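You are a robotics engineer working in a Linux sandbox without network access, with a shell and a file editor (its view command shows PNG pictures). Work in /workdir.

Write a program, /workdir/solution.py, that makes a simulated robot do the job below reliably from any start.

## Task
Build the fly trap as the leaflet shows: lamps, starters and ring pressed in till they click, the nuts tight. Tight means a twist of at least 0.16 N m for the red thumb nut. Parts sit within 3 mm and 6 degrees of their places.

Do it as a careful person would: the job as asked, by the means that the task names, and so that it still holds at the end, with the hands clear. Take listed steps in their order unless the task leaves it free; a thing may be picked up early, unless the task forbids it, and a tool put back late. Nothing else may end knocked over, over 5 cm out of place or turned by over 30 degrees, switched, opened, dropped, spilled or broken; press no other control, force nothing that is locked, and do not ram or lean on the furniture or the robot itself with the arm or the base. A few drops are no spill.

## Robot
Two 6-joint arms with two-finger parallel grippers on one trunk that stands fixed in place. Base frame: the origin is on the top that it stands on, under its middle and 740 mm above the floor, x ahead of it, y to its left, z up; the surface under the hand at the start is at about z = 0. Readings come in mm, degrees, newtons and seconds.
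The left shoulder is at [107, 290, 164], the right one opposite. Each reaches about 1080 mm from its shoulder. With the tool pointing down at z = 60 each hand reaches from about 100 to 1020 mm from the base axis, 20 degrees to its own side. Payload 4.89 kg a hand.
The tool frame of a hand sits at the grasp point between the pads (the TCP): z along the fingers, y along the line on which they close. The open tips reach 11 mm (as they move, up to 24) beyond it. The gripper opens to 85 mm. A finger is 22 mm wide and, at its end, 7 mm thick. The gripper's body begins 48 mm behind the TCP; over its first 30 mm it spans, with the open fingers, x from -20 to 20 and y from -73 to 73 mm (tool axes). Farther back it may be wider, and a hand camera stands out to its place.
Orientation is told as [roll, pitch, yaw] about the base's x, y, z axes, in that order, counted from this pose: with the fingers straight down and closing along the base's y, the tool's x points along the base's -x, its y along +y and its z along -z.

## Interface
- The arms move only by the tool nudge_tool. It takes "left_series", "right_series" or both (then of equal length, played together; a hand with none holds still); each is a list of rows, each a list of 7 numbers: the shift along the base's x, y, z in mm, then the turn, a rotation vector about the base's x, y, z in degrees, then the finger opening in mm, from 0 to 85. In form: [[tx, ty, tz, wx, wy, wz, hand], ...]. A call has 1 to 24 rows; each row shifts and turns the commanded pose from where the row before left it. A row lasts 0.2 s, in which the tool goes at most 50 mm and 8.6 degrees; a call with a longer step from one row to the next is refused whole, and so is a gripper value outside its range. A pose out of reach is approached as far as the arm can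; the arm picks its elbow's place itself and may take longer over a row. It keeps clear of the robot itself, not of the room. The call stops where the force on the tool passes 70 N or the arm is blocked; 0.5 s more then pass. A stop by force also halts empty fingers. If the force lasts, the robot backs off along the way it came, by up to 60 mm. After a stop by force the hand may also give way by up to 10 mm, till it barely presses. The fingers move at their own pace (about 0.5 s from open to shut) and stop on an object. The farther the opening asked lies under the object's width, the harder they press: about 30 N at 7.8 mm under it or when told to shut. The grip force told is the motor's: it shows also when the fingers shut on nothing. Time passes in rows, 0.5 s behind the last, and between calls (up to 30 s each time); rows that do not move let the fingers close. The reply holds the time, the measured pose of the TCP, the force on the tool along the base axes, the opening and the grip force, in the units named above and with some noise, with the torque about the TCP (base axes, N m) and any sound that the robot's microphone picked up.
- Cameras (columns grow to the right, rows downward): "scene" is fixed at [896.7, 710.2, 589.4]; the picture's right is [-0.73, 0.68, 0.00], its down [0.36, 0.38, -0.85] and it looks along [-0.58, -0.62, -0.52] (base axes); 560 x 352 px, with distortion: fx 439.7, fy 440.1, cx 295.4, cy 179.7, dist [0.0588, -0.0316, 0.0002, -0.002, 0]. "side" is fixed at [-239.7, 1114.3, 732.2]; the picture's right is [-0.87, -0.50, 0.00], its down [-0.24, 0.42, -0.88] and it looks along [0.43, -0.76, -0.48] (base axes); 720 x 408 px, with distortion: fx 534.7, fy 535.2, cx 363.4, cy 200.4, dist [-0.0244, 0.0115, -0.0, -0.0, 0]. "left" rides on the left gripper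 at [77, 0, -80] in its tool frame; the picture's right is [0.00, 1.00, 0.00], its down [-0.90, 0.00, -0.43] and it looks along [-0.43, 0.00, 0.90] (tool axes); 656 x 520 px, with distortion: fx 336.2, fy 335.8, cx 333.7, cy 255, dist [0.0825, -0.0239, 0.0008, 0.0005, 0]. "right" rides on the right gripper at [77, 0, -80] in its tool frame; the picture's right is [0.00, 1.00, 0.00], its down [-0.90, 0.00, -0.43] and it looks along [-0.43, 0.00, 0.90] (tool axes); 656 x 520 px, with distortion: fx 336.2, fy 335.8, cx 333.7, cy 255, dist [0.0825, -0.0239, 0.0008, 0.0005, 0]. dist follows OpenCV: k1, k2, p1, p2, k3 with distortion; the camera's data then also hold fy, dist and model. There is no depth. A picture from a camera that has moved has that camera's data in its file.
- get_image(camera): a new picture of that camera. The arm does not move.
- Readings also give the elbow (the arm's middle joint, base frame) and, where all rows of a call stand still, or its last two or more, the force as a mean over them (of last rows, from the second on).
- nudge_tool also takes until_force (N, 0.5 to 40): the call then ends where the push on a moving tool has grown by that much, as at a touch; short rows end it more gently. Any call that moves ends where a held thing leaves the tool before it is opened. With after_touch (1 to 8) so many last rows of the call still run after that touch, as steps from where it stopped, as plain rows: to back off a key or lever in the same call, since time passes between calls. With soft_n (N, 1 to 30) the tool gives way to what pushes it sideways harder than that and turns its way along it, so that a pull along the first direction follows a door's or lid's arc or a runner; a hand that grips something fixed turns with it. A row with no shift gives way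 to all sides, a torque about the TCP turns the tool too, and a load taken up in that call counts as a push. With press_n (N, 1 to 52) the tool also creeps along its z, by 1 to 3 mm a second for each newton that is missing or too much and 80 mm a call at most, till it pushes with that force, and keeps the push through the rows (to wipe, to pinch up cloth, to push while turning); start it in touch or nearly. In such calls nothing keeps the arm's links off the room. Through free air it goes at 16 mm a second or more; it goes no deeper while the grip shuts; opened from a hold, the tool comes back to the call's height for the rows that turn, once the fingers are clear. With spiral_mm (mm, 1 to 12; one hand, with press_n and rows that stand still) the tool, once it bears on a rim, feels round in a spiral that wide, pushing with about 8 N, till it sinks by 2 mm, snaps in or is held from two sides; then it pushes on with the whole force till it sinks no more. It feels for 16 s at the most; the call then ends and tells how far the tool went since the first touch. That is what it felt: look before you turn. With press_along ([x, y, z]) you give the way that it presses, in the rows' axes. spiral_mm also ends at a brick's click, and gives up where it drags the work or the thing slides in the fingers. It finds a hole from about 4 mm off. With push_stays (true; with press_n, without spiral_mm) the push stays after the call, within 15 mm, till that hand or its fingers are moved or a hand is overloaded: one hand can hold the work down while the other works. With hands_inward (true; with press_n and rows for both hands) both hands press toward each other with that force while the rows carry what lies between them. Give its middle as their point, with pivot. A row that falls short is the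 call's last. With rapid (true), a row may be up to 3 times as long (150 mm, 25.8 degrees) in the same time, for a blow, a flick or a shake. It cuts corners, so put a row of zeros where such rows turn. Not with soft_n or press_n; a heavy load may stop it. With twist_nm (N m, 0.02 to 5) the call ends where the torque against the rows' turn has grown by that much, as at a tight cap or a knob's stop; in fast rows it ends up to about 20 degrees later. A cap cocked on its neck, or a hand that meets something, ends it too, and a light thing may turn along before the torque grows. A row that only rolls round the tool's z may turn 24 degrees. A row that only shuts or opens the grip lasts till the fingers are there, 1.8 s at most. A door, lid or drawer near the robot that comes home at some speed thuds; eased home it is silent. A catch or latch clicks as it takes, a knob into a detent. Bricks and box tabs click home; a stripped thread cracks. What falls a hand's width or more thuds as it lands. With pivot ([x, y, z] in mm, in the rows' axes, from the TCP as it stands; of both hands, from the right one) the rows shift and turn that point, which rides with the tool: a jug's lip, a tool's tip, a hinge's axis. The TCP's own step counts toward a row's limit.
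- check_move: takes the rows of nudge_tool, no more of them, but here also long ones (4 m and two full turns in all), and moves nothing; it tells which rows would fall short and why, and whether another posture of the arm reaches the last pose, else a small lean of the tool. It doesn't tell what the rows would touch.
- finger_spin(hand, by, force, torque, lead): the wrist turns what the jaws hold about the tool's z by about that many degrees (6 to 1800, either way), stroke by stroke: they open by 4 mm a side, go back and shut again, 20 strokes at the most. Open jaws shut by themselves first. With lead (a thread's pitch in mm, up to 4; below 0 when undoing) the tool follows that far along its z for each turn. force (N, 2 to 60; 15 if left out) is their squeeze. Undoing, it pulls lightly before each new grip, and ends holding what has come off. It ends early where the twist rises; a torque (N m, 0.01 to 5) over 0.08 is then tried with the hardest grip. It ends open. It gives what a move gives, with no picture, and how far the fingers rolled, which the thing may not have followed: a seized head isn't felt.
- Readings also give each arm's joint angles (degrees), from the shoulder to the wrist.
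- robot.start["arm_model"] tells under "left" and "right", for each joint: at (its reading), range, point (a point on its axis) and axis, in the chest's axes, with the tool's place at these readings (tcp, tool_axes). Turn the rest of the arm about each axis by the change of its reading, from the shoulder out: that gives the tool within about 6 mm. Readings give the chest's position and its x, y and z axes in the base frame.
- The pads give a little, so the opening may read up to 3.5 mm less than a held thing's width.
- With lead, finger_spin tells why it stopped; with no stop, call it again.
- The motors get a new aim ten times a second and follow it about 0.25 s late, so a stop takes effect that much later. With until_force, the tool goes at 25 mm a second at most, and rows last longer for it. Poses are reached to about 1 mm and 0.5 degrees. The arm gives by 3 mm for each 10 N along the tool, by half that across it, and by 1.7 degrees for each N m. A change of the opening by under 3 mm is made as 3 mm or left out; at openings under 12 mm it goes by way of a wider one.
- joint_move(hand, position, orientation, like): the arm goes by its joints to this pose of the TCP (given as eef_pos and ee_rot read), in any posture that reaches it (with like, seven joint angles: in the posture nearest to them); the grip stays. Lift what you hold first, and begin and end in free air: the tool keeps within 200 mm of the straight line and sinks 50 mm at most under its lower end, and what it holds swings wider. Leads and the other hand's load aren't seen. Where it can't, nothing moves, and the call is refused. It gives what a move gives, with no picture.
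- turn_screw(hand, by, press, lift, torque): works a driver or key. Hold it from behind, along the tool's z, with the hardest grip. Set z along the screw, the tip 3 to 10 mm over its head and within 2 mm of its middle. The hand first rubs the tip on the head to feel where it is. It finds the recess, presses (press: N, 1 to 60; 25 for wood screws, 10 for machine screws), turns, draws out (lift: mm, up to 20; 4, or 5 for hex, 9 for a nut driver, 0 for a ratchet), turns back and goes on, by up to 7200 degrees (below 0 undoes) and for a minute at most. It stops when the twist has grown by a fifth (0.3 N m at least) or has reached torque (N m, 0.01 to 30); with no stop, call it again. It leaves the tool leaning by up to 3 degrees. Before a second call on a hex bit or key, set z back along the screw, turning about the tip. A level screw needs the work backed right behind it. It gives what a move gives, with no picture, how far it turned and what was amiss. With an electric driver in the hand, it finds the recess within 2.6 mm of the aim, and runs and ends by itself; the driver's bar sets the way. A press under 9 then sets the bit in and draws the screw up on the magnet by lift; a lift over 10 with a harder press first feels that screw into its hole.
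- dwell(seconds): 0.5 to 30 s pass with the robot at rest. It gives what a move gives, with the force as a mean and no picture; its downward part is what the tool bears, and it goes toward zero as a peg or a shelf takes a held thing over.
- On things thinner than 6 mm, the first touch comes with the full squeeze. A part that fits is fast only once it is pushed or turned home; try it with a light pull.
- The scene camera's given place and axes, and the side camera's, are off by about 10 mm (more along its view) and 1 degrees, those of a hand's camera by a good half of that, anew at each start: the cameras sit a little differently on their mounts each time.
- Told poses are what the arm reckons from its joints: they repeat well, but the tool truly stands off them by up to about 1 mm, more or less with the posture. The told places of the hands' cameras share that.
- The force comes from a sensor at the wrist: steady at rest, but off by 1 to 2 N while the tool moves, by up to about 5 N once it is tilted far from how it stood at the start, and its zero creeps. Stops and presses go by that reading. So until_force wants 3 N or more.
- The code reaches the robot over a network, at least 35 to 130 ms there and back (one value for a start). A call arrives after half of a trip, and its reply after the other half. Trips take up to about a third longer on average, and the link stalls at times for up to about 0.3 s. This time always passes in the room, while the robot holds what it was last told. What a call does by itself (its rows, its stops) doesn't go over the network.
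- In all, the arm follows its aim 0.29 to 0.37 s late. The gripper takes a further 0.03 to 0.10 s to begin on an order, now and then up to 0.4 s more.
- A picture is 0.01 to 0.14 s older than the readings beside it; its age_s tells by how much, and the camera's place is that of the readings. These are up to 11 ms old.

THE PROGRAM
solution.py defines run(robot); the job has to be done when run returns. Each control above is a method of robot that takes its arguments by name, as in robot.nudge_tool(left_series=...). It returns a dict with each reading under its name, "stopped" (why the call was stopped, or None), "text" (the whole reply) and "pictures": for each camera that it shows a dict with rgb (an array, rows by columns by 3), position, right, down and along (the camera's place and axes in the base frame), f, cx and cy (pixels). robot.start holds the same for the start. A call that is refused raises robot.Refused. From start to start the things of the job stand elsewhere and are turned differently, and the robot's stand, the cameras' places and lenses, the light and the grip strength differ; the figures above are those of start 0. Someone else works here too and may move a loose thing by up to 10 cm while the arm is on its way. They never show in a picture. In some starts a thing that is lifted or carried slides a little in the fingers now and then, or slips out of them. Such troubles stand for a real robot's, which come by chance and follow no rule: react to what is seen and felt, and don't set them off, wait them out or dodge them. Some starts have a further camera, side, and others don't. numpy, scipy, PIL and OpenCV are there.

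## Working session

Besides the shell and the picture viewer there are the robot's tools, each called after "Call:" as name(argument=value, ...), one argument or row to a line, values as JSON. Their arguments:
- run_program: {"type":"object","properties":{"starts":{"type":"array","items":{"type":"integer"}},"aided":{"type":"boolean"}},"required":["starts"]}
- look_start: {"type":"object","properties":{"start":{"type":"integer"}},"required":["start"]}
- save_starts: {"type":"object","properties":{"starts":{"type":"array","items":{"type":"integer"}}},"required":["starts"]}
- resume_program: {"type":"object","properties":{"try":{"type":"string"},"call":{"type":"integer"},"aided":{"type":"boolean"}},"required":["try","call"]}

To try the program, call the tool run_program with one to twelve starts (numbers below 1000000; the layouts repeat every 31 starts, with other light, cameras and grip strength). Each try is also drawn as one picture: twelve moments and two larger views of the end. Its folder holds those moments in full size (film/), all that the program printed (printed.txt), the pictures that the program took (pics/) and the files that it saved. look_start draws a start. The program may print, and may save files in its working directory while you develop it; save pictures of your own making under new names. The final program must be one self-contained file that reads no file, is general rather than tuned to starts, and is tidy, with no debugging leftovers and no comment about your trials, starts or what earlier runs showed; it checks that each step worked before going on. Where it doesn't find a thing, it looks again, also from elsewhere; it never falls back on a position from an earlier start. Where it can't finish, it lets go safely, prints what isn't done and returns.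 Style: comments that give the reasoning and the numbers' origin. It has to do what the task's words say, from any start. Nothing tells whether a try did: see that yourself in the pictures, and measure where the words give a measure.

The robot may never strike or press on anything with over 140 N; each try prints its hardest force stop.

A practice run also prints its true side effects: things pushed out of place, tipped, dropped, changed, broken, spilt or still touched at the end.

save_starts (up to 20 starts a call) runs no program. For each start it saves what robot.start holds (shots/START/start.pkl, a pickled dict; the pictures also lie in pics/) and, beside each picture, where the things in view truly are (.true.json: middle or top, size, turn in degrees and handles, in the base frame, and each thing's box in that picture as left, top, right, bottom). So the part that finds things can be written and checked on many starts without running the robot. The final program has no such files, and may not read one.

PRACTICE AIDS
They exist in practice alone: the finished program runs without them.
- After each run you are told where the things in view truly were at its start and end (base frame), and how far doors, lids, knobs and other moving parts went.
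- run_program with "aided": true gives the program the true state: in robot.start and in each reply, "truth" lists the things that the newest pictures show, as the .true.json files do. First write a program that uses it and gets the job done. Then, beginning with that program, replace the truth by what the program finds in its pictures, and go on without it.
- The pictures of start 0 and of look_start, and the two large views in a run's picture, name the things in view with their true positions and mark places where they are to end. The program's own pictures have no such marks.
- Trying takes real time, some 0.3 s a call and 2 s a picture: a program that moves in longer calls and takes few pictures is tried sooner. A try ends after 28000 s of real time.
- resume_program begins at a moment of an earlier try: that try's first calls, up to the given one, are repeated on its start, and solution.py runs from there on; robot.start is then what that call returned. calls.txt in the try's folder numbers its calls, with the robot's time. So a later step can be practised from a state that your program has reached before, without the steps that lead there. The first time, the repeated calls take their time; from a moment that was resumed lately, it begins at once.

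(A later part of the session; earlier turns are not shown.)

```bash
cd /workdir; cat src/i_holds.py src/j_picking.py
```

```text
# ----------------------------------------------------------------------------
# Ways to hold the parts
# ----------------------------------------------------------------------------
class Hold:
    """The pads pinch `width` mm at the point `at` of a part, closing along `across` and coming from `coming`.
    The fingertips go `depth` mm past that point. `pose` is the tool's pose in the part's frame."""

    def __init__(self, at, coming, across, width, depth, play=7.0, cost=0.0):
        self.at, self.width, self.depth, self.cost = np.array(at, float), width, depth, cost
        self.for_fitting = False    # whether the part can be put in its place like this
        self.opening = min(85.0, max(13.0, width + 2 * play))    # under 12 mm the fingers swing wide first
        ahead, across = -unit(np.array(coming, float)), unit(np.array(across, float))
        axes = np.column_stack([np.cross(across, ahead), across, ahead])
        self.pose = frame(self.at, axes) @ shift(z=depth - tip_reach(width))


def holds_around(at, upward, across, width, depth, leans, cost=0.0, plays=(7.0, 3.0), room=None):
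    """Holds from `upward`, leaning about the closing line by each angle, with the camera on either side.
    Where the table lies `room` mm under the pinch, the tips stay 2 mm above it."""
    holds = []
    for lean, side, play in itertools.product(leans, (1, -1), plays):
        coming = apply(turn(*(lean * np.array(across, float))), upward)
        # A leaning finger dips its corner, 8 mm off its middle, lower than its tip.
        reach = depth if room is None else min(depth, (room - 2 - 8 * abs(math.sin(math.radians(lean))))
                                               / math.cos(math.radians(lean)))
        holds.append(Hold(at, coming, side * np.array(across), width, reach, play,
                          cost + abs(lean) / 12 + (play < plays[0]) * 2.5))
    return holds


LEANS = (0, -12, 12, -25, 25, -38, 38)
NUT_PINCH = (0, 0, 9)


def holds_from_above(kind):
    """Holds on a part that stands as it will in the trap."""
    if kind == "tray":
        holds = holds_around((-54.5, 0, 11), Z, Y, 14, 8, (-10, 0, -22, -35), room=11)
    elif kind == "roof":
        holds = holds_around((0, 0, 15), Z, X, 44, 8, LEANS[:5], room=11)
    elif kind == "card":
        holds = holds_around((0, 0, 93), Z, X, 3, 13, LEANS[:3], plays=(6.0,))
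    elif kind.endswith("grille"):
        holds = holds_around((0, 0, 99), Z, X, 4, 13, LEANS[:3], plays=(6.0,))
    elif kind == "post":
        holds = [hold for across in (X, Y) for hold in holds_around((0, 0, 97), Z, across, 20, 15, LEANS[:3])]
    elif kind == "lamp":
        holds = holds_around((0, 0, 78), Z, X, 12, 18, (0,))
    elif kind == "ring":
        holds = holds_around((0, 0, 34), Z, X, 6.6, 13, (0,))
    elif kind == "starter":
        holds = holds_around((0, 0, 27), Z, X, 21, 10, (0,))
    elif kind == "block":
        holds = [hold for across in (X, Y) for hold in holds_around((0, 0, 12), Z, across, 39, 8, LEANS, room=12)]
    else:
        holds = [hold for angle in range(0, 180, 30)
                 for hold in holds_around(NUT_PINCH, Z, apply(turn(z=angle), X), 23.5, 4, LEANS, room=9)]
    for hold in holds:
        hold.for_fitting = True
    return holds


# Where the first hand takes a part that lies on its side, leaving its top end free: (height on the axis, width).
LOW_PINCHES = {"lamp": [(18.5, 36), (40, 26.8)], "starter": [(3, 21)], "ring": [(2, 10)], "post": [(40, 20)],
               "nut": [(7.5, 23.5)]}
# Further places, good enough to carry it to a better spot.
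OTHER_PINCHES = {"lamp": [(60, 26.8)], "starter": [(18, 21), (32, 21)], "ring": [(33, 34.4)], "post": [(70, 20)]}


def is_upright(thing):
    return thing.pose[2, 2] > 0.95


def holds_from_the_side(thing, pinches):
    """Holds on a part that lies on its side, from whichever side is up."""
    upward = thing.pose[2, :3] * [1, 1, 0]
    if thing.kind in ("lamp", "ring"):
        upward = X * np.sign(upward[0])
    across = unit(np.cross(Z, upward))
    return [hold for rank, (height, width) in enumerate(pinches)
            for hold in holds_around((0, 0, height), thing.pose[2, :3], across, width, 9, LEANS, cost=rank,
                                     room=apply(thing.pose, (0, 0, height))[2])]


def holds_for_passing(thing):
    return holds_from_the_side(thing, LOW_PINCHES[thing.kind])


def holds_for_carrying(thing):
    if is_upright(thing):
        return holds_from_above(thing.kind)
    return holds_from_the_side(thing, OTHER_PINCHES.get(thing.kind, []) + LOW_PINCHES[thing.kind])


def turned_alike(kind):
    """The turns about its own axis that leave a part the same."""
    step = {"tray": 360, "post": 90, "nut": 30, "starter": 30}.get(kind, 180)
    return [turn(z=angle) for angle in range(0, 360, step)]
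# ----------------------------------------------------------------------------
# Picking up, and passing from hand to hand
# ----------------------------------------------------------------------------
STAND_OFF = 60.0    # mm back from a grasp, where the hand takes its last look


def empty_hand(opening):
    return finger_boxes(opening) + hand_boxes(opening)


def backed(tool, distance):
    return tool @ shift(z=-distance)


def plan_pick(shop, thing, holds, suits):
    """Each (arm, hold) that is free to take the thing and `suits` what follows, the cheapest first."""
    options = []
    for arm in shop.arms:
        # The holds themselves keep the tips off the table, so it is lowered out of the reckoning here.
        space = shop.space(arm, [thing], other_gives_way=True, top=-5.0)
        for hold in holds:
            tool = thing.pose @ hold.pose
            posture = Posture.reaching(arm.sign, tool)
            gap = space.gap(posture, empty_hand(hold.opening), 6)
            if gap > 1.0:
                stretch = abs(posture.joints[2] - 100) / 25 + max(0, abs(posture.joints[5]) - 110) / 20
                options.append((hold.cost + stretch + (6 - gap), len(options), arm, hold, space))
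    for _, _, arm, hold, space in sorted(options):
        tool, hand = thing.pose @ hold.pose, empty_hand(hold.opening)
        way = straight(tool, backed(tool, STAND_OFF), 12) + straight(tool, shift(z=30) @ tool, 15)
        postures = [Posture.reaching(arm.sign, pose) for pose in way]
        if (all(space.gap(posture, hand, 2) > 1.0 for posture in postures)
                and any(shop.parkings(arm, postures[::2], hand)) and suits(arm, hold)):
            yield arm, hold


def look_again(shop, thing, shot):
    """Corrects a resting thing's pose from a close shot; tells whether it is still about there."""
    before = thing.pose
    fit = fit_resting(thing, [shot], shop.blinds([thing]), 5, 6)
    if fit.count >= 12 and fit.share > 0.5:
        return True
    thing.pose = before
    return False


def grasp(arm, thing, hold):
    """From the stand-off pose: goes in, shuts the fingers, and checks that they stopped on the part."""
    tool = thing.pose @ hold.pose
    arm.glide(backed(tool, 28))
    if arm.feel(tool, 6, 4) and effort(arm.tool, tool) > 3:
        arm.glide(backed(tool, STAND_OFF))
        raise Trouble(f"the fingers met something on their way to the {thing.kind}")
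    arm.open_to(0)
    # The pads give, so the opening reads up to 3.5 mm under the width.
    if not max(0.4, hold.width - 4.5) < arm.opening < hold.width + 2:
        arm.open_to(hold.opening)
        arm.glide(backed(tool, STAND_OFF))
        raise Trouble(f"the fingers did not close on the {thing.kind}")
    arm.held, arm.grip, arm.hold = thing, squared(inv(arm.tool) @ thing.pose, hold), hold


def approach(shop, thing, holds, suits):
    """Brings a hand to the stand-off pose of a hold; returns that arm and hold."""
    for arm, hold in itertools.islice(plan_pick(shop, thing, holds, suits), 8):
        tool = thing.pose @ hold.pose
        arm.asked = hold.opening
        try:
            shop.travel(arm, backed(tool, STAND_OFF), then=[tool])
            return arm, hold
        except NoWay:
            continue
    raise NoWay(f"no hand can get at the {thing.kind}")


def pick(shop, thing, holds_for, suits):
    """Takes the thing up and returns the arm that has it."""
    for _ in range(4):
        arm, hold = approach(shop, thing, holds_for(thing), suits)
        tool, axes = thing.pose @ hold.pose, thing.pose[:3, :3]
        if not look_again(shop, thing, arm.look()):
            raise Gone(thing, "is not where it was")
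        if thing.kind in ("nut", "starter") and is_upright(thing):    # round, so the fit's turn means nothing
            thing.pose = frame(thing.pose[:3, 3], axes)
        if effort(tool, thing.pose @ hold.pose) < 25:
            thing.rested = thing.pose
            grasp(arm, thing, hold)
            arm.glide(shift(z=30) @ arm.tool, 6)
            return arm
    raise Trouble(f"the {thing.kind} does not stay put")


def plan_handover(shop, giver, thing, grip, width):
    """(giver's tool, taker's hold) for a meeting in mid-air with both hands leaning in like a V, or None."""
    taker, boxes = giver.other, shop.boxes([thing])
    giving = empty_hand(width + 14)
    best, best_gap = None, 2.5
    for hold in holds_from_above(thing.kind)[::2]:
        if thing.kind == "starter":    # round, so the taker's fingers can always cross the giver's
            hold.pose = turn(z=heading(inv(grip)[:3, 1]) + 90) @ hold.pose
        relative = grip @ hold.pose
        taking = empty_hand(hold.opening)
        apart = taking.at(relative).gap(giving, 12)
        if apart <= best_gap:
            continue
        # The V's frame: z halves the angle between the hands, y points from the right one to the left.
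        up = -unit(Z + relative[:3, 2])
        side = giver.sign * unit(relative[:3, 2] - Z)
        vee = frame(apply(grip, hold.at), np.column_stack([np.cross(side, up), side, up]))
        for (x, z), yaw, roll, pitch in itertools.product(((300, 270), (400, 300), (230, 250)), (0, 25, -25),
                                                          (0, 15, -15), (0, 25, -25)):
            tool = shift(x, 0, z) @ turn(z=yaw) @ turn(x=roll) @ turn(y=pitch) @ inv(vee)
            given = Posture.reaching(giver.sign, tool)
            way = straight(tool @ relative, backed(tool @ relative, STAND_OFF), 30)
            taken = Posture.reaching(taker.sign, way[0])
            if not (given and taken and Posture.reaching(giver.sign, backed(tool, STAND_OFF))):
                continue
            if (Space(boxes, taken).gap(given, giving) > 15
                    and Space(boxes, given, Boxes()).least_gap(taker.sign, way, taking) > 15
                    and giving.at(tool).gap_to_balls(taken.balls()) > 15):
                best, best_gap = (tool, hold), apart
                break
    return best


def squared(grip, hold):
    """The grip without what the pads don't allow: the part can only slide and turn along their faces."""
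    meant = inv(hold.pose)
    pinch = apply(meant, hold.at)
    slide = (apply(grip, hold.at) - pinch) * [1, 0, 1]
    return frame(slide) @ moved_about(pinch, [0, 0, 0, *(rotation_between(meant, grip) * Y)]) @ meant


def fit_held(arm, shots, blinds, reach, angle, turned=0.0):
    """Fits the part in the fingers, which may have slid by `reach` mm, and turned by `angle` about `turned`."""
    grip = squared(arm.grip, arm.hold)
    pinch = apply(grip, arm.hold.at)
    grip = moved_about(pinch, (0, 0, 0, 0, turned, 0)) @ grip
    jobs = [(shot, arm.held.shape, lambda v, seen=inv(shot.eye) @ arm.tool: seen @ moved_about(pinch, v) @ grip,
             (shot.robot.grown(1.0) + blinds).at(inv(shot.eye))) for shot in shots]
    fit = Fit(jobs, (reach / 2, 0.2, reach / 2, 0.05, angle / 3, 0.15),
              {0: (reach, reach / 8), 2: (reach, reach / 8), 4: (angle, angle / 6)})
    fit.grip = moved_about(pinch, fit.values) @ grip
    return fit


def measure_grip(shop, arm, shots):
    """Finds how the part sits in the fingers now. A slide that spoils the plans made so far is a trouble."""
    blinds = shop.blinds([arm.held])
    fit = fit_held(arm, shots, blinds, 4, 4)
    if fit.share < 0.85:
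        wide = max((fit_held(arm, shots, blinds, 14, 7, turned) for turned in (0, -12, 12, -24, 24)),
                   key=lambda other: other.share)
        fit = wide if wide.share > fit.share + 0.1 else fit
    if fit.share < 0.45:
        raise Trouble(f"the {arm.held.kind} does not sit in the hand as it should")
    slid = effort(arm.grip @ frame(arm.hold.at), fit.grip @ frame(arm.hold.at))
    arm.grip, arm.held.pose = fit.grip, arm.tool @ fit.grip
    if slid > 30:
        raise Trouble(f"the {arm.held.kind} has turned in the fingers")


def hand_over(shop, giver):
    """The other hand takes the part by its top end; returns that arm."""
    thing, taker = giver.held, giver.other
    plan = plan_handover(shop, giver, thing, giver.grip, giver.hold.width)
    if not plan:
        raise NoWay(f"the hands can't meet to pass the {thing.kind}")
    tool, hold = plan
    if taker.tool[2, 3] < 330:    # down there it would be shut in under the giver
        shop.park(taker)
    shop.travel(giver, tool)
    taker.asked = hold.opening
    if not shop.go(taker, Posture.reaching(taker.sign, backed(thing.pose @ hold.pose, 40))):
        raise NoWay(f"no way to the {thing.kind} in the other hand")
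    shots = [giver.look(), taker.look()]
    measure_grip(shop, giver, shots)
    # The two arms disagree by a millimetre or two, so the taker goes by its own eye.
    seen = Thing(thing.kind, thing.pose)
    if fit_resting(seen, shots[1:], Boxes(), 3, 0, (2, 2, 2, 1, 1, 1)).share < 0.4:
        raise Trouble(f"the {thing.kind} can't be made out in the other hand")
    grasp(taker, seen, hold)
    giver.held, taker.held = None, thing
    giver.open_to(giver.hold.opening)
    giver.glide(backed(giver.tool, STAND_OFF), 12)
    return taker
```

```bash
cd /workdir; cat src/k_watching.py src/l_seating.py
```

```text
# ----------------------------------------------------------------------------
# Lining a held part up with its place. A hand's own camera judges depth poorly, so the idle arm looks on from
# the side. Each camera sees the part and the trap in one picture, which cancels the arms' own errors.
# ----------------------------------------------------------------------------
def post_watcher(shop, arm, points, tools):
    """Brings the idle arm to where it sees these points from the side, clear of the working arm at all these
    tool poses; tells whether it got there. The best view is along the fingers' closing line, across the way
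    in which a part can slide, but a nut would be hidden behind a finger from there."""
    watcher, target = arm.other, np.mean(points, axis=0)
    along, best_aside = heading(arm.tool[:3, 1]), 65 if arm.held.kind == "nut" else 0
    postures = [Posture.reaching(arm.sign, tool) for tool in tools]
    spaces = [Space(shop.boxes(), posture, arm.body(arm.hold.opening)) for posture in postures if posture]
    blinds = shop.blinds([arm.held]).grown(-0.5) + empty_hand(arm.opening).at(arm.tool) + arm.posture.boxes()
    options = []
    for azimuth, tilt, distance in itertools.product(range(0, 360, 15), (65, 55, 45, 35), (230, 280, 340, 420)):
        eye = eye_on(target, azimuth, tilt, distance)
        hidden = blinds.hide(eye[:3, 3], points).any(0).mean()
        aside = abs(wrap(azimuth - along, 180))
        cost = 8 * hidden + ((aside - best_aside) / 35) ** 2 + (65 - tilt) / 20 + distance / 70
        options += [(cost + dip / 60, len(options), eye @ turn(x=dip)) for dip in (0, 18)]
    tries = 0
    for _, _, eye in sorted(options, key=lambda option: option[:2]):
        posture = Posture.reaching(watcher.sign, watcher.tool_for_eye(eye))
        if all(space.gap(posture, empty_hand(85), 18) > TRAVEL_GAP for space in spaces):
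            watcher.asked = 85.0
            if shop.go(watcher, posture):
                return True
            tries += 1
            if tries > 4:
                break
    return False


def fit_trap(shop, shot, reach=4.0):
    """The trap's pose as this shot has it. Posts and roof, once built in, help to tie the base down."""
    marks = [shop.base] + [thing for thing in shop.things if thing.kind in ("post", "roof") and thing.on_base is not None]
    pivot, seen = shop.base.middle(), inv(shot.eye)
    jobs = [(shot, mark.shape, lambda v, pose=mark.pose: seen @ moved_about(pivot, v) @ pose,
             (shot.robot.grown(1.5) + shop.blinds([mark]).grown(-0.3)).at(seen)) for mark in marks]
    sweep = {0: (reach, reach / 8), 1: (reach, reach / 8), 5: (reach / 4, reach / 16)}
    fit = Fit(jobs, (reach, reach, 1.0, 0.2, 0.2, reach / 4), sweep)
    fit.moved = moved_about(pivot, fit.values)
    return fit


def place_trap(shop, shot):
    """The trap stands loose and shifts a little under the work, so each look corrects its pose."""
    fit = fit_trap(shop, shot)
    if fit.share > 0.5 and fit.count > 40:
        for thing in shop.things:
            if thing is shop.base or thing.on_base is not None:
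                thing.pose = fit.moved @ thing.pose


def sight(shop, arm, watched):
    """Shots from the working hand and the watcher, brought into one frame by what both show of the trap."""
    shots = [arm.look()] + ([arm.other.look()] if watched else [])
    place_trap(shop, shots[0])
    for shot in shots[1:]:
        fit = fit_trap(shop, shot)
        if fit.share > 0.5:
            shot.eye = inv(fit.moved) @ shot.eye
    return shots


def line_up(shop, arm, place, watched):
    """Measures the part in the hand and moves it to `place` on the base, until a look finds little to correct."""
    for _ in range(4):
        measure_grip(shop, arm, sight(shop, arm, watched))
        goal = shop.base.pose @ place @ inv(arm.grip)
        off = effort(arm.tool, goal)
        arm.glide(goal, 8)
        if off < 7:
            return
# ----------------------------------------------------------------------------
# Putting a part in its place
# ----------------------------------------------------------------------------
POST_FOOT = DECK - 4
ROOF_LEVEL = POST_FOOT + 112
PITCH = 1.0     # mm, of the M6 rods
TIGHT = 0.25    # N m: the 0.16 asked for, plus twice what the wrist's reading may be off


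class Seat:
    """A part's place in the base's frame. It comes in against `away`, first meets the trap `entry` mm out,
    and slides freely until it `bears` that far out: on its seat, on a catch or on the thread."""

    def __init__(self, kind, pose, entry, away=Z, clicks=False):
        self.kind, self.pose, self.entry, self.away, self.clicks = kind, pose, entry, away, clicks
        self.bears = 7.0 if kind == "nut" else 1.4 if clicks else 0.1

    def out(self, distance):
        """The shift from the place to this far out. The tray rides in the middle of its 3 mm of headroom."""
        return frame(self.away * distance + Z * (1.5 if self.kind == "tray" else 0))


# In the leaflet's order.
SEATS = ([Seat("tray", shift(-31, 0, 6), 79, away=-X)]
         + [Seat("lamp", shift(SOCKET_X, y, DECK - 10), 10, clicks=True) for y in (LAMP_Y, -LAMP_Y)]
         + [Seat("starter", shift(SOCKET_X, y, DECK - 8), 8, clicks=True) for y in (STARTER_Y, -STARTER_Y)]
         + [Seat("card", shift(SLOT_X, 0, DECK - 12), 12)]
         + [Seat("post", shift(x, y, POST_FOOT), ROD_TOP - POST_FOOT) for x, y in RODS]
         + [Seat("wide grille", shift(x, 0, DECK), ROOF_LEVEL - DECK) for x in (53, -53)]
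         + [Seat("narrow grille", shift(0, y, DECK) @ turn(z=90), ROOF_LEVEL - DECK) for y in (93, -93)]
         + [Seat("roof", shift(z=ROOF_LEVEL), ROD_TOP - ROOF_LEVEL)]
         + [Seat("nut", shift(x, y, ROOF_LEVEL + 4), ROD_TOP - ROOF_LEVEL - 4) for x, y in RODS]
         + [Seat("ring", shift(z=ROOF_LEVEL + 23 - 13.8), 13.8, clicks=True)])


def ways_in(shop, arm, thing, seat, grip, opening):
    """The seat's pose in each of its alike turns that this grip can bring the part to, best first."""
    space, blinds = shop.space(arm, [thing], other_gives_way=True), shop.blinds([thing])
    ways = []
    for place in (seat.pose @ alike for alike in turned_alike(seat.kind)):
        poses = [shop.base.pose @ seat.out(out) @ place for out in np.linspace(0, seat.entry + 25, 6)]
        tools = [pose @ inv(grip) for pose in poses]
        gap = space.least_gap(arm.sign, tools, empty_hand(opening), 4)
        if gap > 1:
            hidden = blinds.hide((tools[-2] @ MOUNT)[:3, 3], thing.shape.boxes.at(poses[-2]).corners()).any(0).mean()
            roll = abs(Posture.reaching(arm.sign, tools[0]).joints[5])
            ways.append((3 * hidden + roll / 100 - gap / 2, len(ways), place))
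    return [place for _, _, place in sorted(ways)]


def hover(shop, arm, seat):
    """Carries the part to just outside its place, lined up; returns that place and whether the other arm watches."""
    thing = arm.held
    places = ways_in(shop, arm, thing, seat, arm.grip, arm.hold.opening)
    if not places:
        raise NoWay(f"the {thing.kind} can't be put in as it is held")
    place = places[0]

    def tool_at(out, lift=0.0):
        return shop.base.pose @ shift(z=lift) @ seat.out(out) @ place @ inv(arm.grip)

    # The first stop is far enough out for a part that has slid in the fingers on the way.
    far = (seat.entry + 10, 20) if thing.kind == "tray" else (seat.entry + 22, 0)
    shop.travel(arm, tool_at(*far), then=[tool_at(0)])
    near = shop.base.pose @ seat.out(seat.entry + 4) @ place
    watched = post_watcher(shop, arm, thing.shape.boxes.at(near).corners(), [arm.tool, tool_at(seat.entry), tool_at(0)])
    line_up(shop, arm, seat.out(seat.entry + (10 if thing.kind == "tray" else 4)) @ place, watched)
    return place, watched


def still_out(shop, arm, seat):
    """How far the held part has yet to go."""
    return (apply(inv(shop.base.pose), arm.held.pose[:3, 3]) - seat.pose[:3, 3]) @ seat.away


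def advance(shop, arm, seat, to, force, pace):
    """Goes straight on from where the tool is until the part is `to` mm out; tells whether it met something."""
    way = shop.base.pose[:3, :3] @ seat.away * (to - still_out(shop, arm, seat))
    return still_out(shop, arm, seat) > to + 0.3 and arm.feel(frame(way) @ arm.aim, force, pace)


def tap_offsets(seat, count):
    """Sideways offsets that wind outward from nothing like a sunflower's seeds, to 2 mm at the 25th.
    A panel is tried across its slot with each end on its own; the roof is also turned a little."""
    a, b = 0.4 * math.sqrt(count) * np.array([math.cos(2.4 * count), math.sin(2.4 * count)])
    third = 0.25 * math.sqrt(count) * math.sin(1.7 * count)
    reach = norm(SHAPES[seat.kind].boxes.halves[0, :2])
    if seat.kind == "tray":
        return shift(0, a, third / 2)
    if seat.kind == "card" or seat.kind.endswith("grille"):
        return shift(a, third) @ turn(z=math.degrees(0.7 * b / reach))
    return shift(a, b) @ turn(z=math.degrees(third / max(reach, 40)))


def slide_home(shop, arm, seat, place):
    """Slides the part in until it bears. Where it catches before that, it is lifted and tapped down a little to
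    one side. Taps of under 4 N neither push the light trap about much nor turn a panel in the fingers."""
    middle, aside, deepest, misses = seat.pose, seat.pose, math.inf, 0
    while misses < 14:
        inside, free = still_out(shop, arm, seat) < seat.entry - 1.2, arm.force
        force = 3.5 + (min(misses, 3) + 6 * seat.clicks) * inside
        # A stop comes 0.3 s late, so the tool creeps wherever it may meet something.
        stages = [(seat.entry - 6, force, 0.7), (seat.bears + 7, force + 2, 4), (seat.bears - 5, force + 2, 1)]
        for to, limit, pace in stages if seat.entry > 16 else [(seat.bears - 5, force, 0.7)]:
            if advance(shop, arm, seat, to, limit, pace):
                break
        caught = still_out(shop, arm, seat)
        if caught < seat.bears + 1.4:
            return
        if caught < deepest - 2:
            middle, deepest, misses = aside, caught, 0
        # A chamfer pushes the part toward the hole; under 1.5 N that is lost in the sensor's noise.
        push = shop.base.pose[:3, :3].T @ (arm.force - free)
        push -= seat.away * (push @ seat.away)
        if norm(push) > 1.5:
            middle = aside = frame(0.5 * unit(push)) @ aside
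        else:
            aside = middle @ tap_offsets(seat, misses)
        misses += 1
        arm.glide(shop.base.pose @ seat.out(caught + 1.5) @ aside @ inv(seat.pose) @ place @ inv(arm.grip), 4)
    raise Trouble(f"the {seat.kind} does not go in")


def press_home(shop, arm, seat):
    """Tells whether the catch snapped, which takes 14 to 20 N. The arm gives by 1 mm for each 3 N, so it aims
    well past the place."""
    for force in (24, 32, 40):
        if "snap" not in arm.sounds:
            advance(shop, arm, seat, -4 - force / 2.5, force, 1)
    return "snap" in arm.sounds


def let_go(arm, back=50.0):
    arm.held = None
    arm.open_to(arm.hold.opening)
    arm.glide(backed(arm.tool, back), 10)


def take_again(shop, arm, thing):
    """Grips a part that stands in its seat, squarely from above."""
    hold = min(holds_from_above(thing.kind), key=lambda hold: 200 * hold.cost + effort(arm.tool, thing.pose @ hold.pose))
    arm.asked = hold.opening
    shop.travel(arm, backed(thing.pose @ hold.pose, 45))
    grasp(arm, thing, hold)


def tighten(shop, arm):
    """Spins a nut that sits on its rod down the six turns to the roof. Tells whether it is tight: the wrist has met
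    the twist, and another try from a fresh grip has gained nothing."""
    nut = arm.held
    if angle_between(arm.tool[:3, 2], -Z) > 3:    # the wrist only spins about its own axis
        let_go(arm)
        nut.pose = frame(nut.pose[:3, 3]) @ turn(z=heading(arm.tool[:3, 1]))
        take_again(shop, arm, nut)
    arm.held = None
    for _ in range(6):
        reply = arm.call("finger_spin", hand=arm.name, by=1800, lead=PITCH, force=15, torque=TIGHT)
        arm.aim, why = arm.tool, reply["stopped"] or ""
        if why and ("twist" not in why or reply["fingers rolled"] < 20):
            return "twist" in why
    return False


def look_at_seat(shop, arm, thing, seat, place, watched):
    """How far out of its place the part stands, now that the hand has left it. In doubt, other sides are tried."""
    def further_looks():
        for azimuth in (30, -120, 150, -60):
            shot = close_look(shop, thing.boxes().corners(), [azimuth, azimuth + 30], (35, 20), (280, 350), [thing])
            if shot:
                place_trap(shop, shot)
                yield [shot]

    for shots in itertools.chain([sight(shop, arm, watched)], further_looks()):
        meant, best, best_share = shop.base.pose @ place, None, 0.45
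        for out in (0, 4, 8):
            thing.pose = shop.base.pose @ frame(seat.away * out) @ place
            fit = fit_resting(thing, shots, shop.blinds([thing]).grown(-0.3), sigma=(2, 2, 2, 1.5, 1.5, 3))
            off = step_between(meant, thing.pose)
            out = off[:3] @ meant[:3, :3] @ place[:3, :3].T @ seat.away
            if fit.share > best_share and fit.count >= 12 and norm(off[:3]) < abs(out) + 2 and norm(off[3:]) < 4.5:
                best, best_share = out, fit.share + 0.1
        thing.pose = shop.base.pose @ frame(seat.away * (best or 0.0)) @ place
        if best is not None:
            return best
    raise Gone(thing, "does not sit in its place")


def put_in(shop, arm, seat):
    """Brings the held part home, lets go and checks it. One that still stands proud is gripped again."""
    thing = arm.held
    place, watched = hover(shop, arm, seat)
    arm.sounds = ""
    for attempt in range(3):
        if attempt:
            take_again(shop, arm, thing)
        slide_home(shop, arm, seat, place)
        fast = tighten(shop, arm) if seat.kind == "nut" else not seat.clicks or press_home(shop, arm, seat)
        let_go(arm)
        if look_at_seat(shop, arm, thing, seat, place, watched and not attempt) < 2.5 and fast:
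            thing.pose, thing.on_base = shop.base.pose @ place, place
            return
    raise Lost(f"the {seat.kind} does not go home")
```

```bash
cd /workdir; cat src/m_clearing.py src/n_job.py
```

```text
# ----------------------------------------------------------------------------
# Making room, and finding what has strayed
# ----------------------------------------------------------------------------
# What the tray and the fingers on its handle sweep in front of the base.
LANE = Boxes.spanning((-166, -70, -50, 50, 0, 30), (-205, -166, -32, 32, 0, 30))


def loose(shop, kind=None):
    """The things that aren't built in, or those of one kind."""
    return [thing for thing in shop.things if thing.on_base is None and thing is not shop.base
            and kind in (None, thing.kind)]


def spots_near(shop, thing, pose, room, reserved, yaws=(0,)):
    """Poses on the table around this one, nearest first, where the thing has so much room on all sides."""
    taken = sum((other.boxes() for other in shop.standing([thing])), MAST + reserved)
    columns = np.vstack([arm.posture.balls(0, 1) for arm in shop.arms])
    middle = apply(pose @ inv(thing.pose), thing.middle())
    steps = np.r_[-300:-40:20, -40:41:5, 60:301:20]
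    for dx, dy in sorted(itertools.product(steps, steps), key=lambda step: math.hypot(*step)):
        if 60 < middle[0] + dx < TABLE_FAR - 60 and 80 < middle[1] + dy - shop.wall < TABLE_WIDTH - 80:
            for yaw in yaws:
                spot = moved_about(middle, (dx, dy, 0, 0, 0, yaw)) @ pose
                boxes = thing.shape.boxes.at(spot)
                if boxes.gap(taken, room + 1) >= room and boxes.gap_to_balls(columns) >= room:
                    yield spot


def set_down(shop, arm, spots):
    """Sets the held thing down on the first of these spots that the hand can get to."""
    thing = arm.held
    space = shop.space(arm, other_gives_way=True, top=-5.0)
    for spot in spots:
        tool = spot @ inv(arm.grip)
        way = [shift(z=30) @ tool, tool, backed(tool, STAND_OFF)]
        if all(space.gap(Posture.reaching(arm.sign, pose), empty_hand(arm.hold.opening), 4) > 2 for pose in way):
            try:
                shop.travel(arm, way[0], then=way[1:])
            except NoWay:
                continue
            arm.glide(shift(z=12) @ tool)
            arm.feel(shift(z=-3) @ tool, 4, 1)
            let_go(arm)
            thing.pose = spot
            return
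    raise NoWay(f"there is no spot to set the {thing.kind} down")


def drag(shop, thing, reserved):
    """Slides a thing that leaves the fingers no room: the shut fingertips press on it and draw it into the open."""
    others = sum((other.boxes() for other in shop.standing([thing])), MAST)
    columns = np.vstack([arm.posture.balls(0, 1) for arm in shop.arms])
    wall = Boxes.spanning((-900, 1500, -1200, shop.wall, 0, 1500))
    top = np.r_[thing.middle()[:2], thing.boxes().corners()[:, 2].max()]

    def room(move):
        boxes = thing.boxes().at(move)
        return min(boxes.gap(others + wall, 60), boxes.gap_to_balls(columns))

    moves = [turn(z=angle)[:3, 0] * length for angle in range(0, 360, 15) for length in (35, 60, 90)]
    moves = [move for move in moves if TABLE_NEAR + 90 < top[0] + move[0] < TABLE_FAR - 60
             and top[1] + move[1] < shop.wall + TABLE_WIDTH - 80
             and min(room(frame(part * move)) for part in (0.25, 0.5, 0.75)) > min(room(STANDING), 3) - 0.5]
    moves.sort(key=lambda move: norm(move) / 6 - min(room(frame(move)), 2 * thing.boxes().at(frame(move)).gap(reserved)))
    for move, lean, side, yaw, arm in itertools.product(moves[:4], (0, 15, 30), range(0, 360, 45), range(0, 360, 45),
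                                                        sorted(shop.arms, key=lambda arm: -arm.sign * top[1])):
        if side and not lean:
            continue
        tool = frame(top) @ turn(*(lean * turn(z=side)[:3, 0])) @ turn(z=yaw) @ DOWN @ shift(z=-tip_reach(0))
        way = [shift(z=STAND_OFF) @ tool, tool, frame(move / 2) @ tool, frame(move) @ tool, frame(move + 40 * Z) @ tool]
        space = shop.space(arm, [thing], other_gives_way=True, top=-5.0)
        if all(space.gap(Posture.reaching(arm.sign, pose), empty_hand(0), 4) > 3 for pose in way):
            arm.asked = 0.0
            try:
                shop.travel(arm, way[0], then=way[1:])
            except NoWay:
                continue
            arm.glide(shift(z=15) @ tool)
            arm.feel(shift(z=-8) @ tool, 4, 1.5)
            arm.follow([[arm.aim, frame(move) @ arm.aim]], 4, press_n=5, press_along=[0, 0, -1])
            arm.glide(shift(z=40) @ arm.tool, 8)
            thing.pose = frame(move) @ thing.pose
            return
    raise NoWay(f"the {thing.kind} can't be got out from where it lies")


def move_aside(shop, thing, reserved, will_do=lambda: True):
    """Brings a thing to a free spot outside what is reserved, such that `will_do` holds with it lying there."""
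    def good_spots():
        for spot in itertools.islice(spots_near(shop, thing, start, 35, reserved, yaws), 0, 600, 7):
            thing.pose = spot
            if will_do():
                yield spot

    start, yaws = thing.pose, (0,) if thing.kind == "block" else (0, 60, -60, 120, -120, 180)
    spots = list(itertools.islice(good_spots(), 8))
    thing.pose = start
    try:
        arm = pick(shop, thing, holds_for_carrying, lambda arm, hold: any(
            Posture.reaching(arm.sign, spot @ hold.pose) for spot in spots))
    except NoWay:
        drag(shop, thing, reserved)
        find_again(shop, thing)
        return
    set_down(shop, arm, itertools.chain(spots, spots_near(shop, thing, start, 20, reserved)))


def find_again(shop, thing):
    """Looks for a thing that has moved: first around where it was last known, then all over the table."""
    shop.things.remove(thing)
    x, y = thing.middle()[:2]
    around = (x - 200, x + 200, y - 200, y + 200)
    nearby = (close_look(shop, [(x, y, 60)], [azimuth, azimuth + 45, azimuth - 45], (10, 25), (380, 460))
              for azimuth in (0, 90, -90))
    shots = []
    try:
        for shot in itertools.chain(nearby, (view(shop, arm, eye) for arm, eye in lookouts(shop))):
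            shots += [shot] * bool(shot)
            found = shot and find(thing.kind, 1, shots, shop.things, around if len(shots) < 3 else shop.table())
            if found:
                thing.pose = found[0].pose
                return
    finally:
        shop.things.append(thing)
    raise Lost(f"the {thing.kind} is nowhere to be seen")
# ----------------------------------------------------------------------------
# The job
# ----------------------------------------------------------------------------
TRIES = 8


def label_up(shop, starter):
    """A starter's outline is the same either way up; its top end is the one with the white print."""
    for end, outward in ((36, 1), (0, -1)):
        facing = heading(-outward * starter.pose[:3, 2])
        spots = np.vstack([circle(radius, end, count=round(10 * radius)) for radius in np.arange(0.5, 8, 0.5)])
        shot = close_look(shop, apply(starter.pose, spots[::40]), [facing, facing + 25, facing - 25], (50, 40, 30),
                          (190, 240, 300), [starter])
        if shot:
            if not look_again(shop, starter, shot):
                raise Gone(starter, "is not where it was")
            colours = shot.colours(shot.project(apply(starter.pose, spots))[None])[0]
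            # Red over green is about 0.4 on the bare green, and 0.75 on the print.
            paleness = colours[:, 0] / np.maximum(colours[:, 1], 0.02)
            if (np.percentile(paleness, 97) - np.median(paleness) > 0.12) != (end > 0):
                starter.pose = starter.pose @ shift(z=36) @ turn(y=180)
            return
    raise NoWay("neither end of the starter can be seen")


def how_to_take(shop, thing, seat):
    """The holds and the test that picking needs: a standing part goes straight in, a lying one changes hands."""
    if is_upright(thing):
        return (lambda part: holds_from_above(part.kind),
                lambda arm, hold: ways_in(shop, arm, thing, seat, inv(hold.pose), hold.opening))
    return holds_for_passing, lambda arm, hold: plan_handover(shop, arm, thing, inv(hold.pose), hold.width)


def take(shop, seat):
    """Picks up a part for this seat and returns the arm. If none can be taken as it lies, one is moved first."""
    parts = loose(shop, seat.kind)
    for thing in parts:
        try:
            if thing.kind == "starter":
                label_up(shop, thing)
            return pick(shop, thing, *how_to_take(shop, thing, seat))
        except NoWay:
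            continue

    def can_be_taken():
        holds_for, suits = how_to_take(shop, parts[0], seat)
        return any(plan_pick(shop, parts[0], [hold for hold in holds_for(parts[0]) if hold.cost < 1.5], suits))

    move_aside(shop, parts[0], LANE.at(shop.base.pose), can_be_taken)
    raise Trouble(f"the {seat.kind} had to be moved first")


def clear_lane(shop):
    """Moves what lies in the tray's way."""
    lane = LANE.at(shop.base.pose)
    for thing in loose(shop):
        if thing.kind != "tray" and thing.kind in LOOKS and thing.boxes().gap(lane) < 1:
            move_aside(shop, thing, lane)


def holder(shop):
    return next((arm for arm in shop.arms if arm.held), None)


def build_in(shop, seat):
    """Takes the step up from whatever state an earlier try left."""
    arm = holder(shop)
    if arm and arm.held.kind != seat.kind:
        set_down(shop, arm, spots_near(shop, arm.held, arm.held.rested, 20, LANE.at(shop.base.pose)))
        arm = None
    if not arm:
        if seat.kind == "tray":
            clear_lane(shop)
        arm = take(shop, seat)
    if not arm.hold.for_fitting:
        arm = hand_over(shop, arm)
    put_in(shop, arm, seat)


def put_back(shop, block, home):
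    """The wooden block is no part of the trap, so it ends where it stood, or as near as the tray's handle lets it."""
    arm = holder(shop)
    if not arm and norm(block.pose[:2, 3] - home[:2, 3]) < 30:
        return
    alike = [home @ turn(z=angle) for angle in range(0, 360, 90)]
    home = min(alike, key=lambda pose: norm(rotation_between(pose, block.pose)))
    spots = list(itertools.islice(spots_near(shop, block, home, 4, Boxes()), 60))
    arm = arm or pick(shop, block, holds_for_carrying, lambda arm, hold: any(
        shop.space(arm, [block], True, -5.0).gap(Posture.reaching(arm.sign, spot @ hold.pose),
                                                 empty_hand(hold.opening), 4) > 2 for spot in spots[:20]))
    set_down(shop, arm, spots)


def draw_back(shop, arm, seat):
    """After a trouble: out of the seat and off whatever the hand is close to, gently, so that it can travel again."""
    if arm.held and arm.held.kind == seat.kind:
        out = still_out(shop, arm, seat)
        line = apply(shop.base.pose, seat.pose[:3, 3] + out * seat.away)
        if out < seat.entry + 12 and norm(arm.held.pose[:3, 3] - line) < 15:
            arm.feel(frame(shop.base.pose[:3, :3] @ seat.away * (seat.entry + 15 - out)) @ arm.aim, 6, 4)
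    for _ in range(3):
        space = shop.space(arm)
        if space.gap(arm.posture, arm.body()) > 3:
            return
        ways = [backed(arm.tool, 25), shift(z=25) @ arm.tool]
        arm.feel(max(ways, key=lambda way: space.gap(Posture.reaching(arm.sign, way), arm.body())), 10, 4)


def insist(shop, seat, step, *arguments):
    """Runs a step until it works. After a trouble the hands draw back, and what has strayed is looked for."""
    strayed = None
    for attempt in range(TRIES):
        try:
            for arm in shop.arms * bool(attempt):
                draw_back(shop, arm, seat)
            if strayed:
                find_again(shop, strayed)
                strayed = None
            return step(shop, *arguments)
        except Trouble as trouble:
            print(f"{seat.kind}: {trouble}")
            strayed = trouble.thing if isinstance(trouble, Gone) else strayed
    raise Lost(f"the {seat.kind} did not go in within {TRIES} tries")


def clear_hands(shop):
    """Sets down what a hand still holds and lifts both arms out of the way."""
    for arm in shop.arms:
        try:
            if arm.held:
                lowest = arm.held.boxes().corners()[:, 2].min()
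                set_down(shop, arm, spots_near(shop, arm.held, shift(z=-lowest) @ arm.held.pose, 20, Boxes()))
            shop.park(arm)
        except Trouble as trouble:
            print(f"the {arm.name} hand could not be cleared: {trouble}")


def run(robot):
    shop, done = Workshop(robot), 0
    try:
        survey(shop)
        homes = [(block, block.pose) for block in loose(shop, "block")]
        for seat in SEATS:
            insist(shop, seat, build_in, seat)
            done += 1
            for block, home in homes * (seat.kind == "tray"):
                insist(shop, seat, put_back, block, home)
        print("The fly trap is built.")
    except (Trouble, Lost) as trouble:
        print(f"Stopped: {trouble}. Not done: {', '.join(seat.kind for seat in SEATS[done:])}.")
    clear_hands(shop)
```

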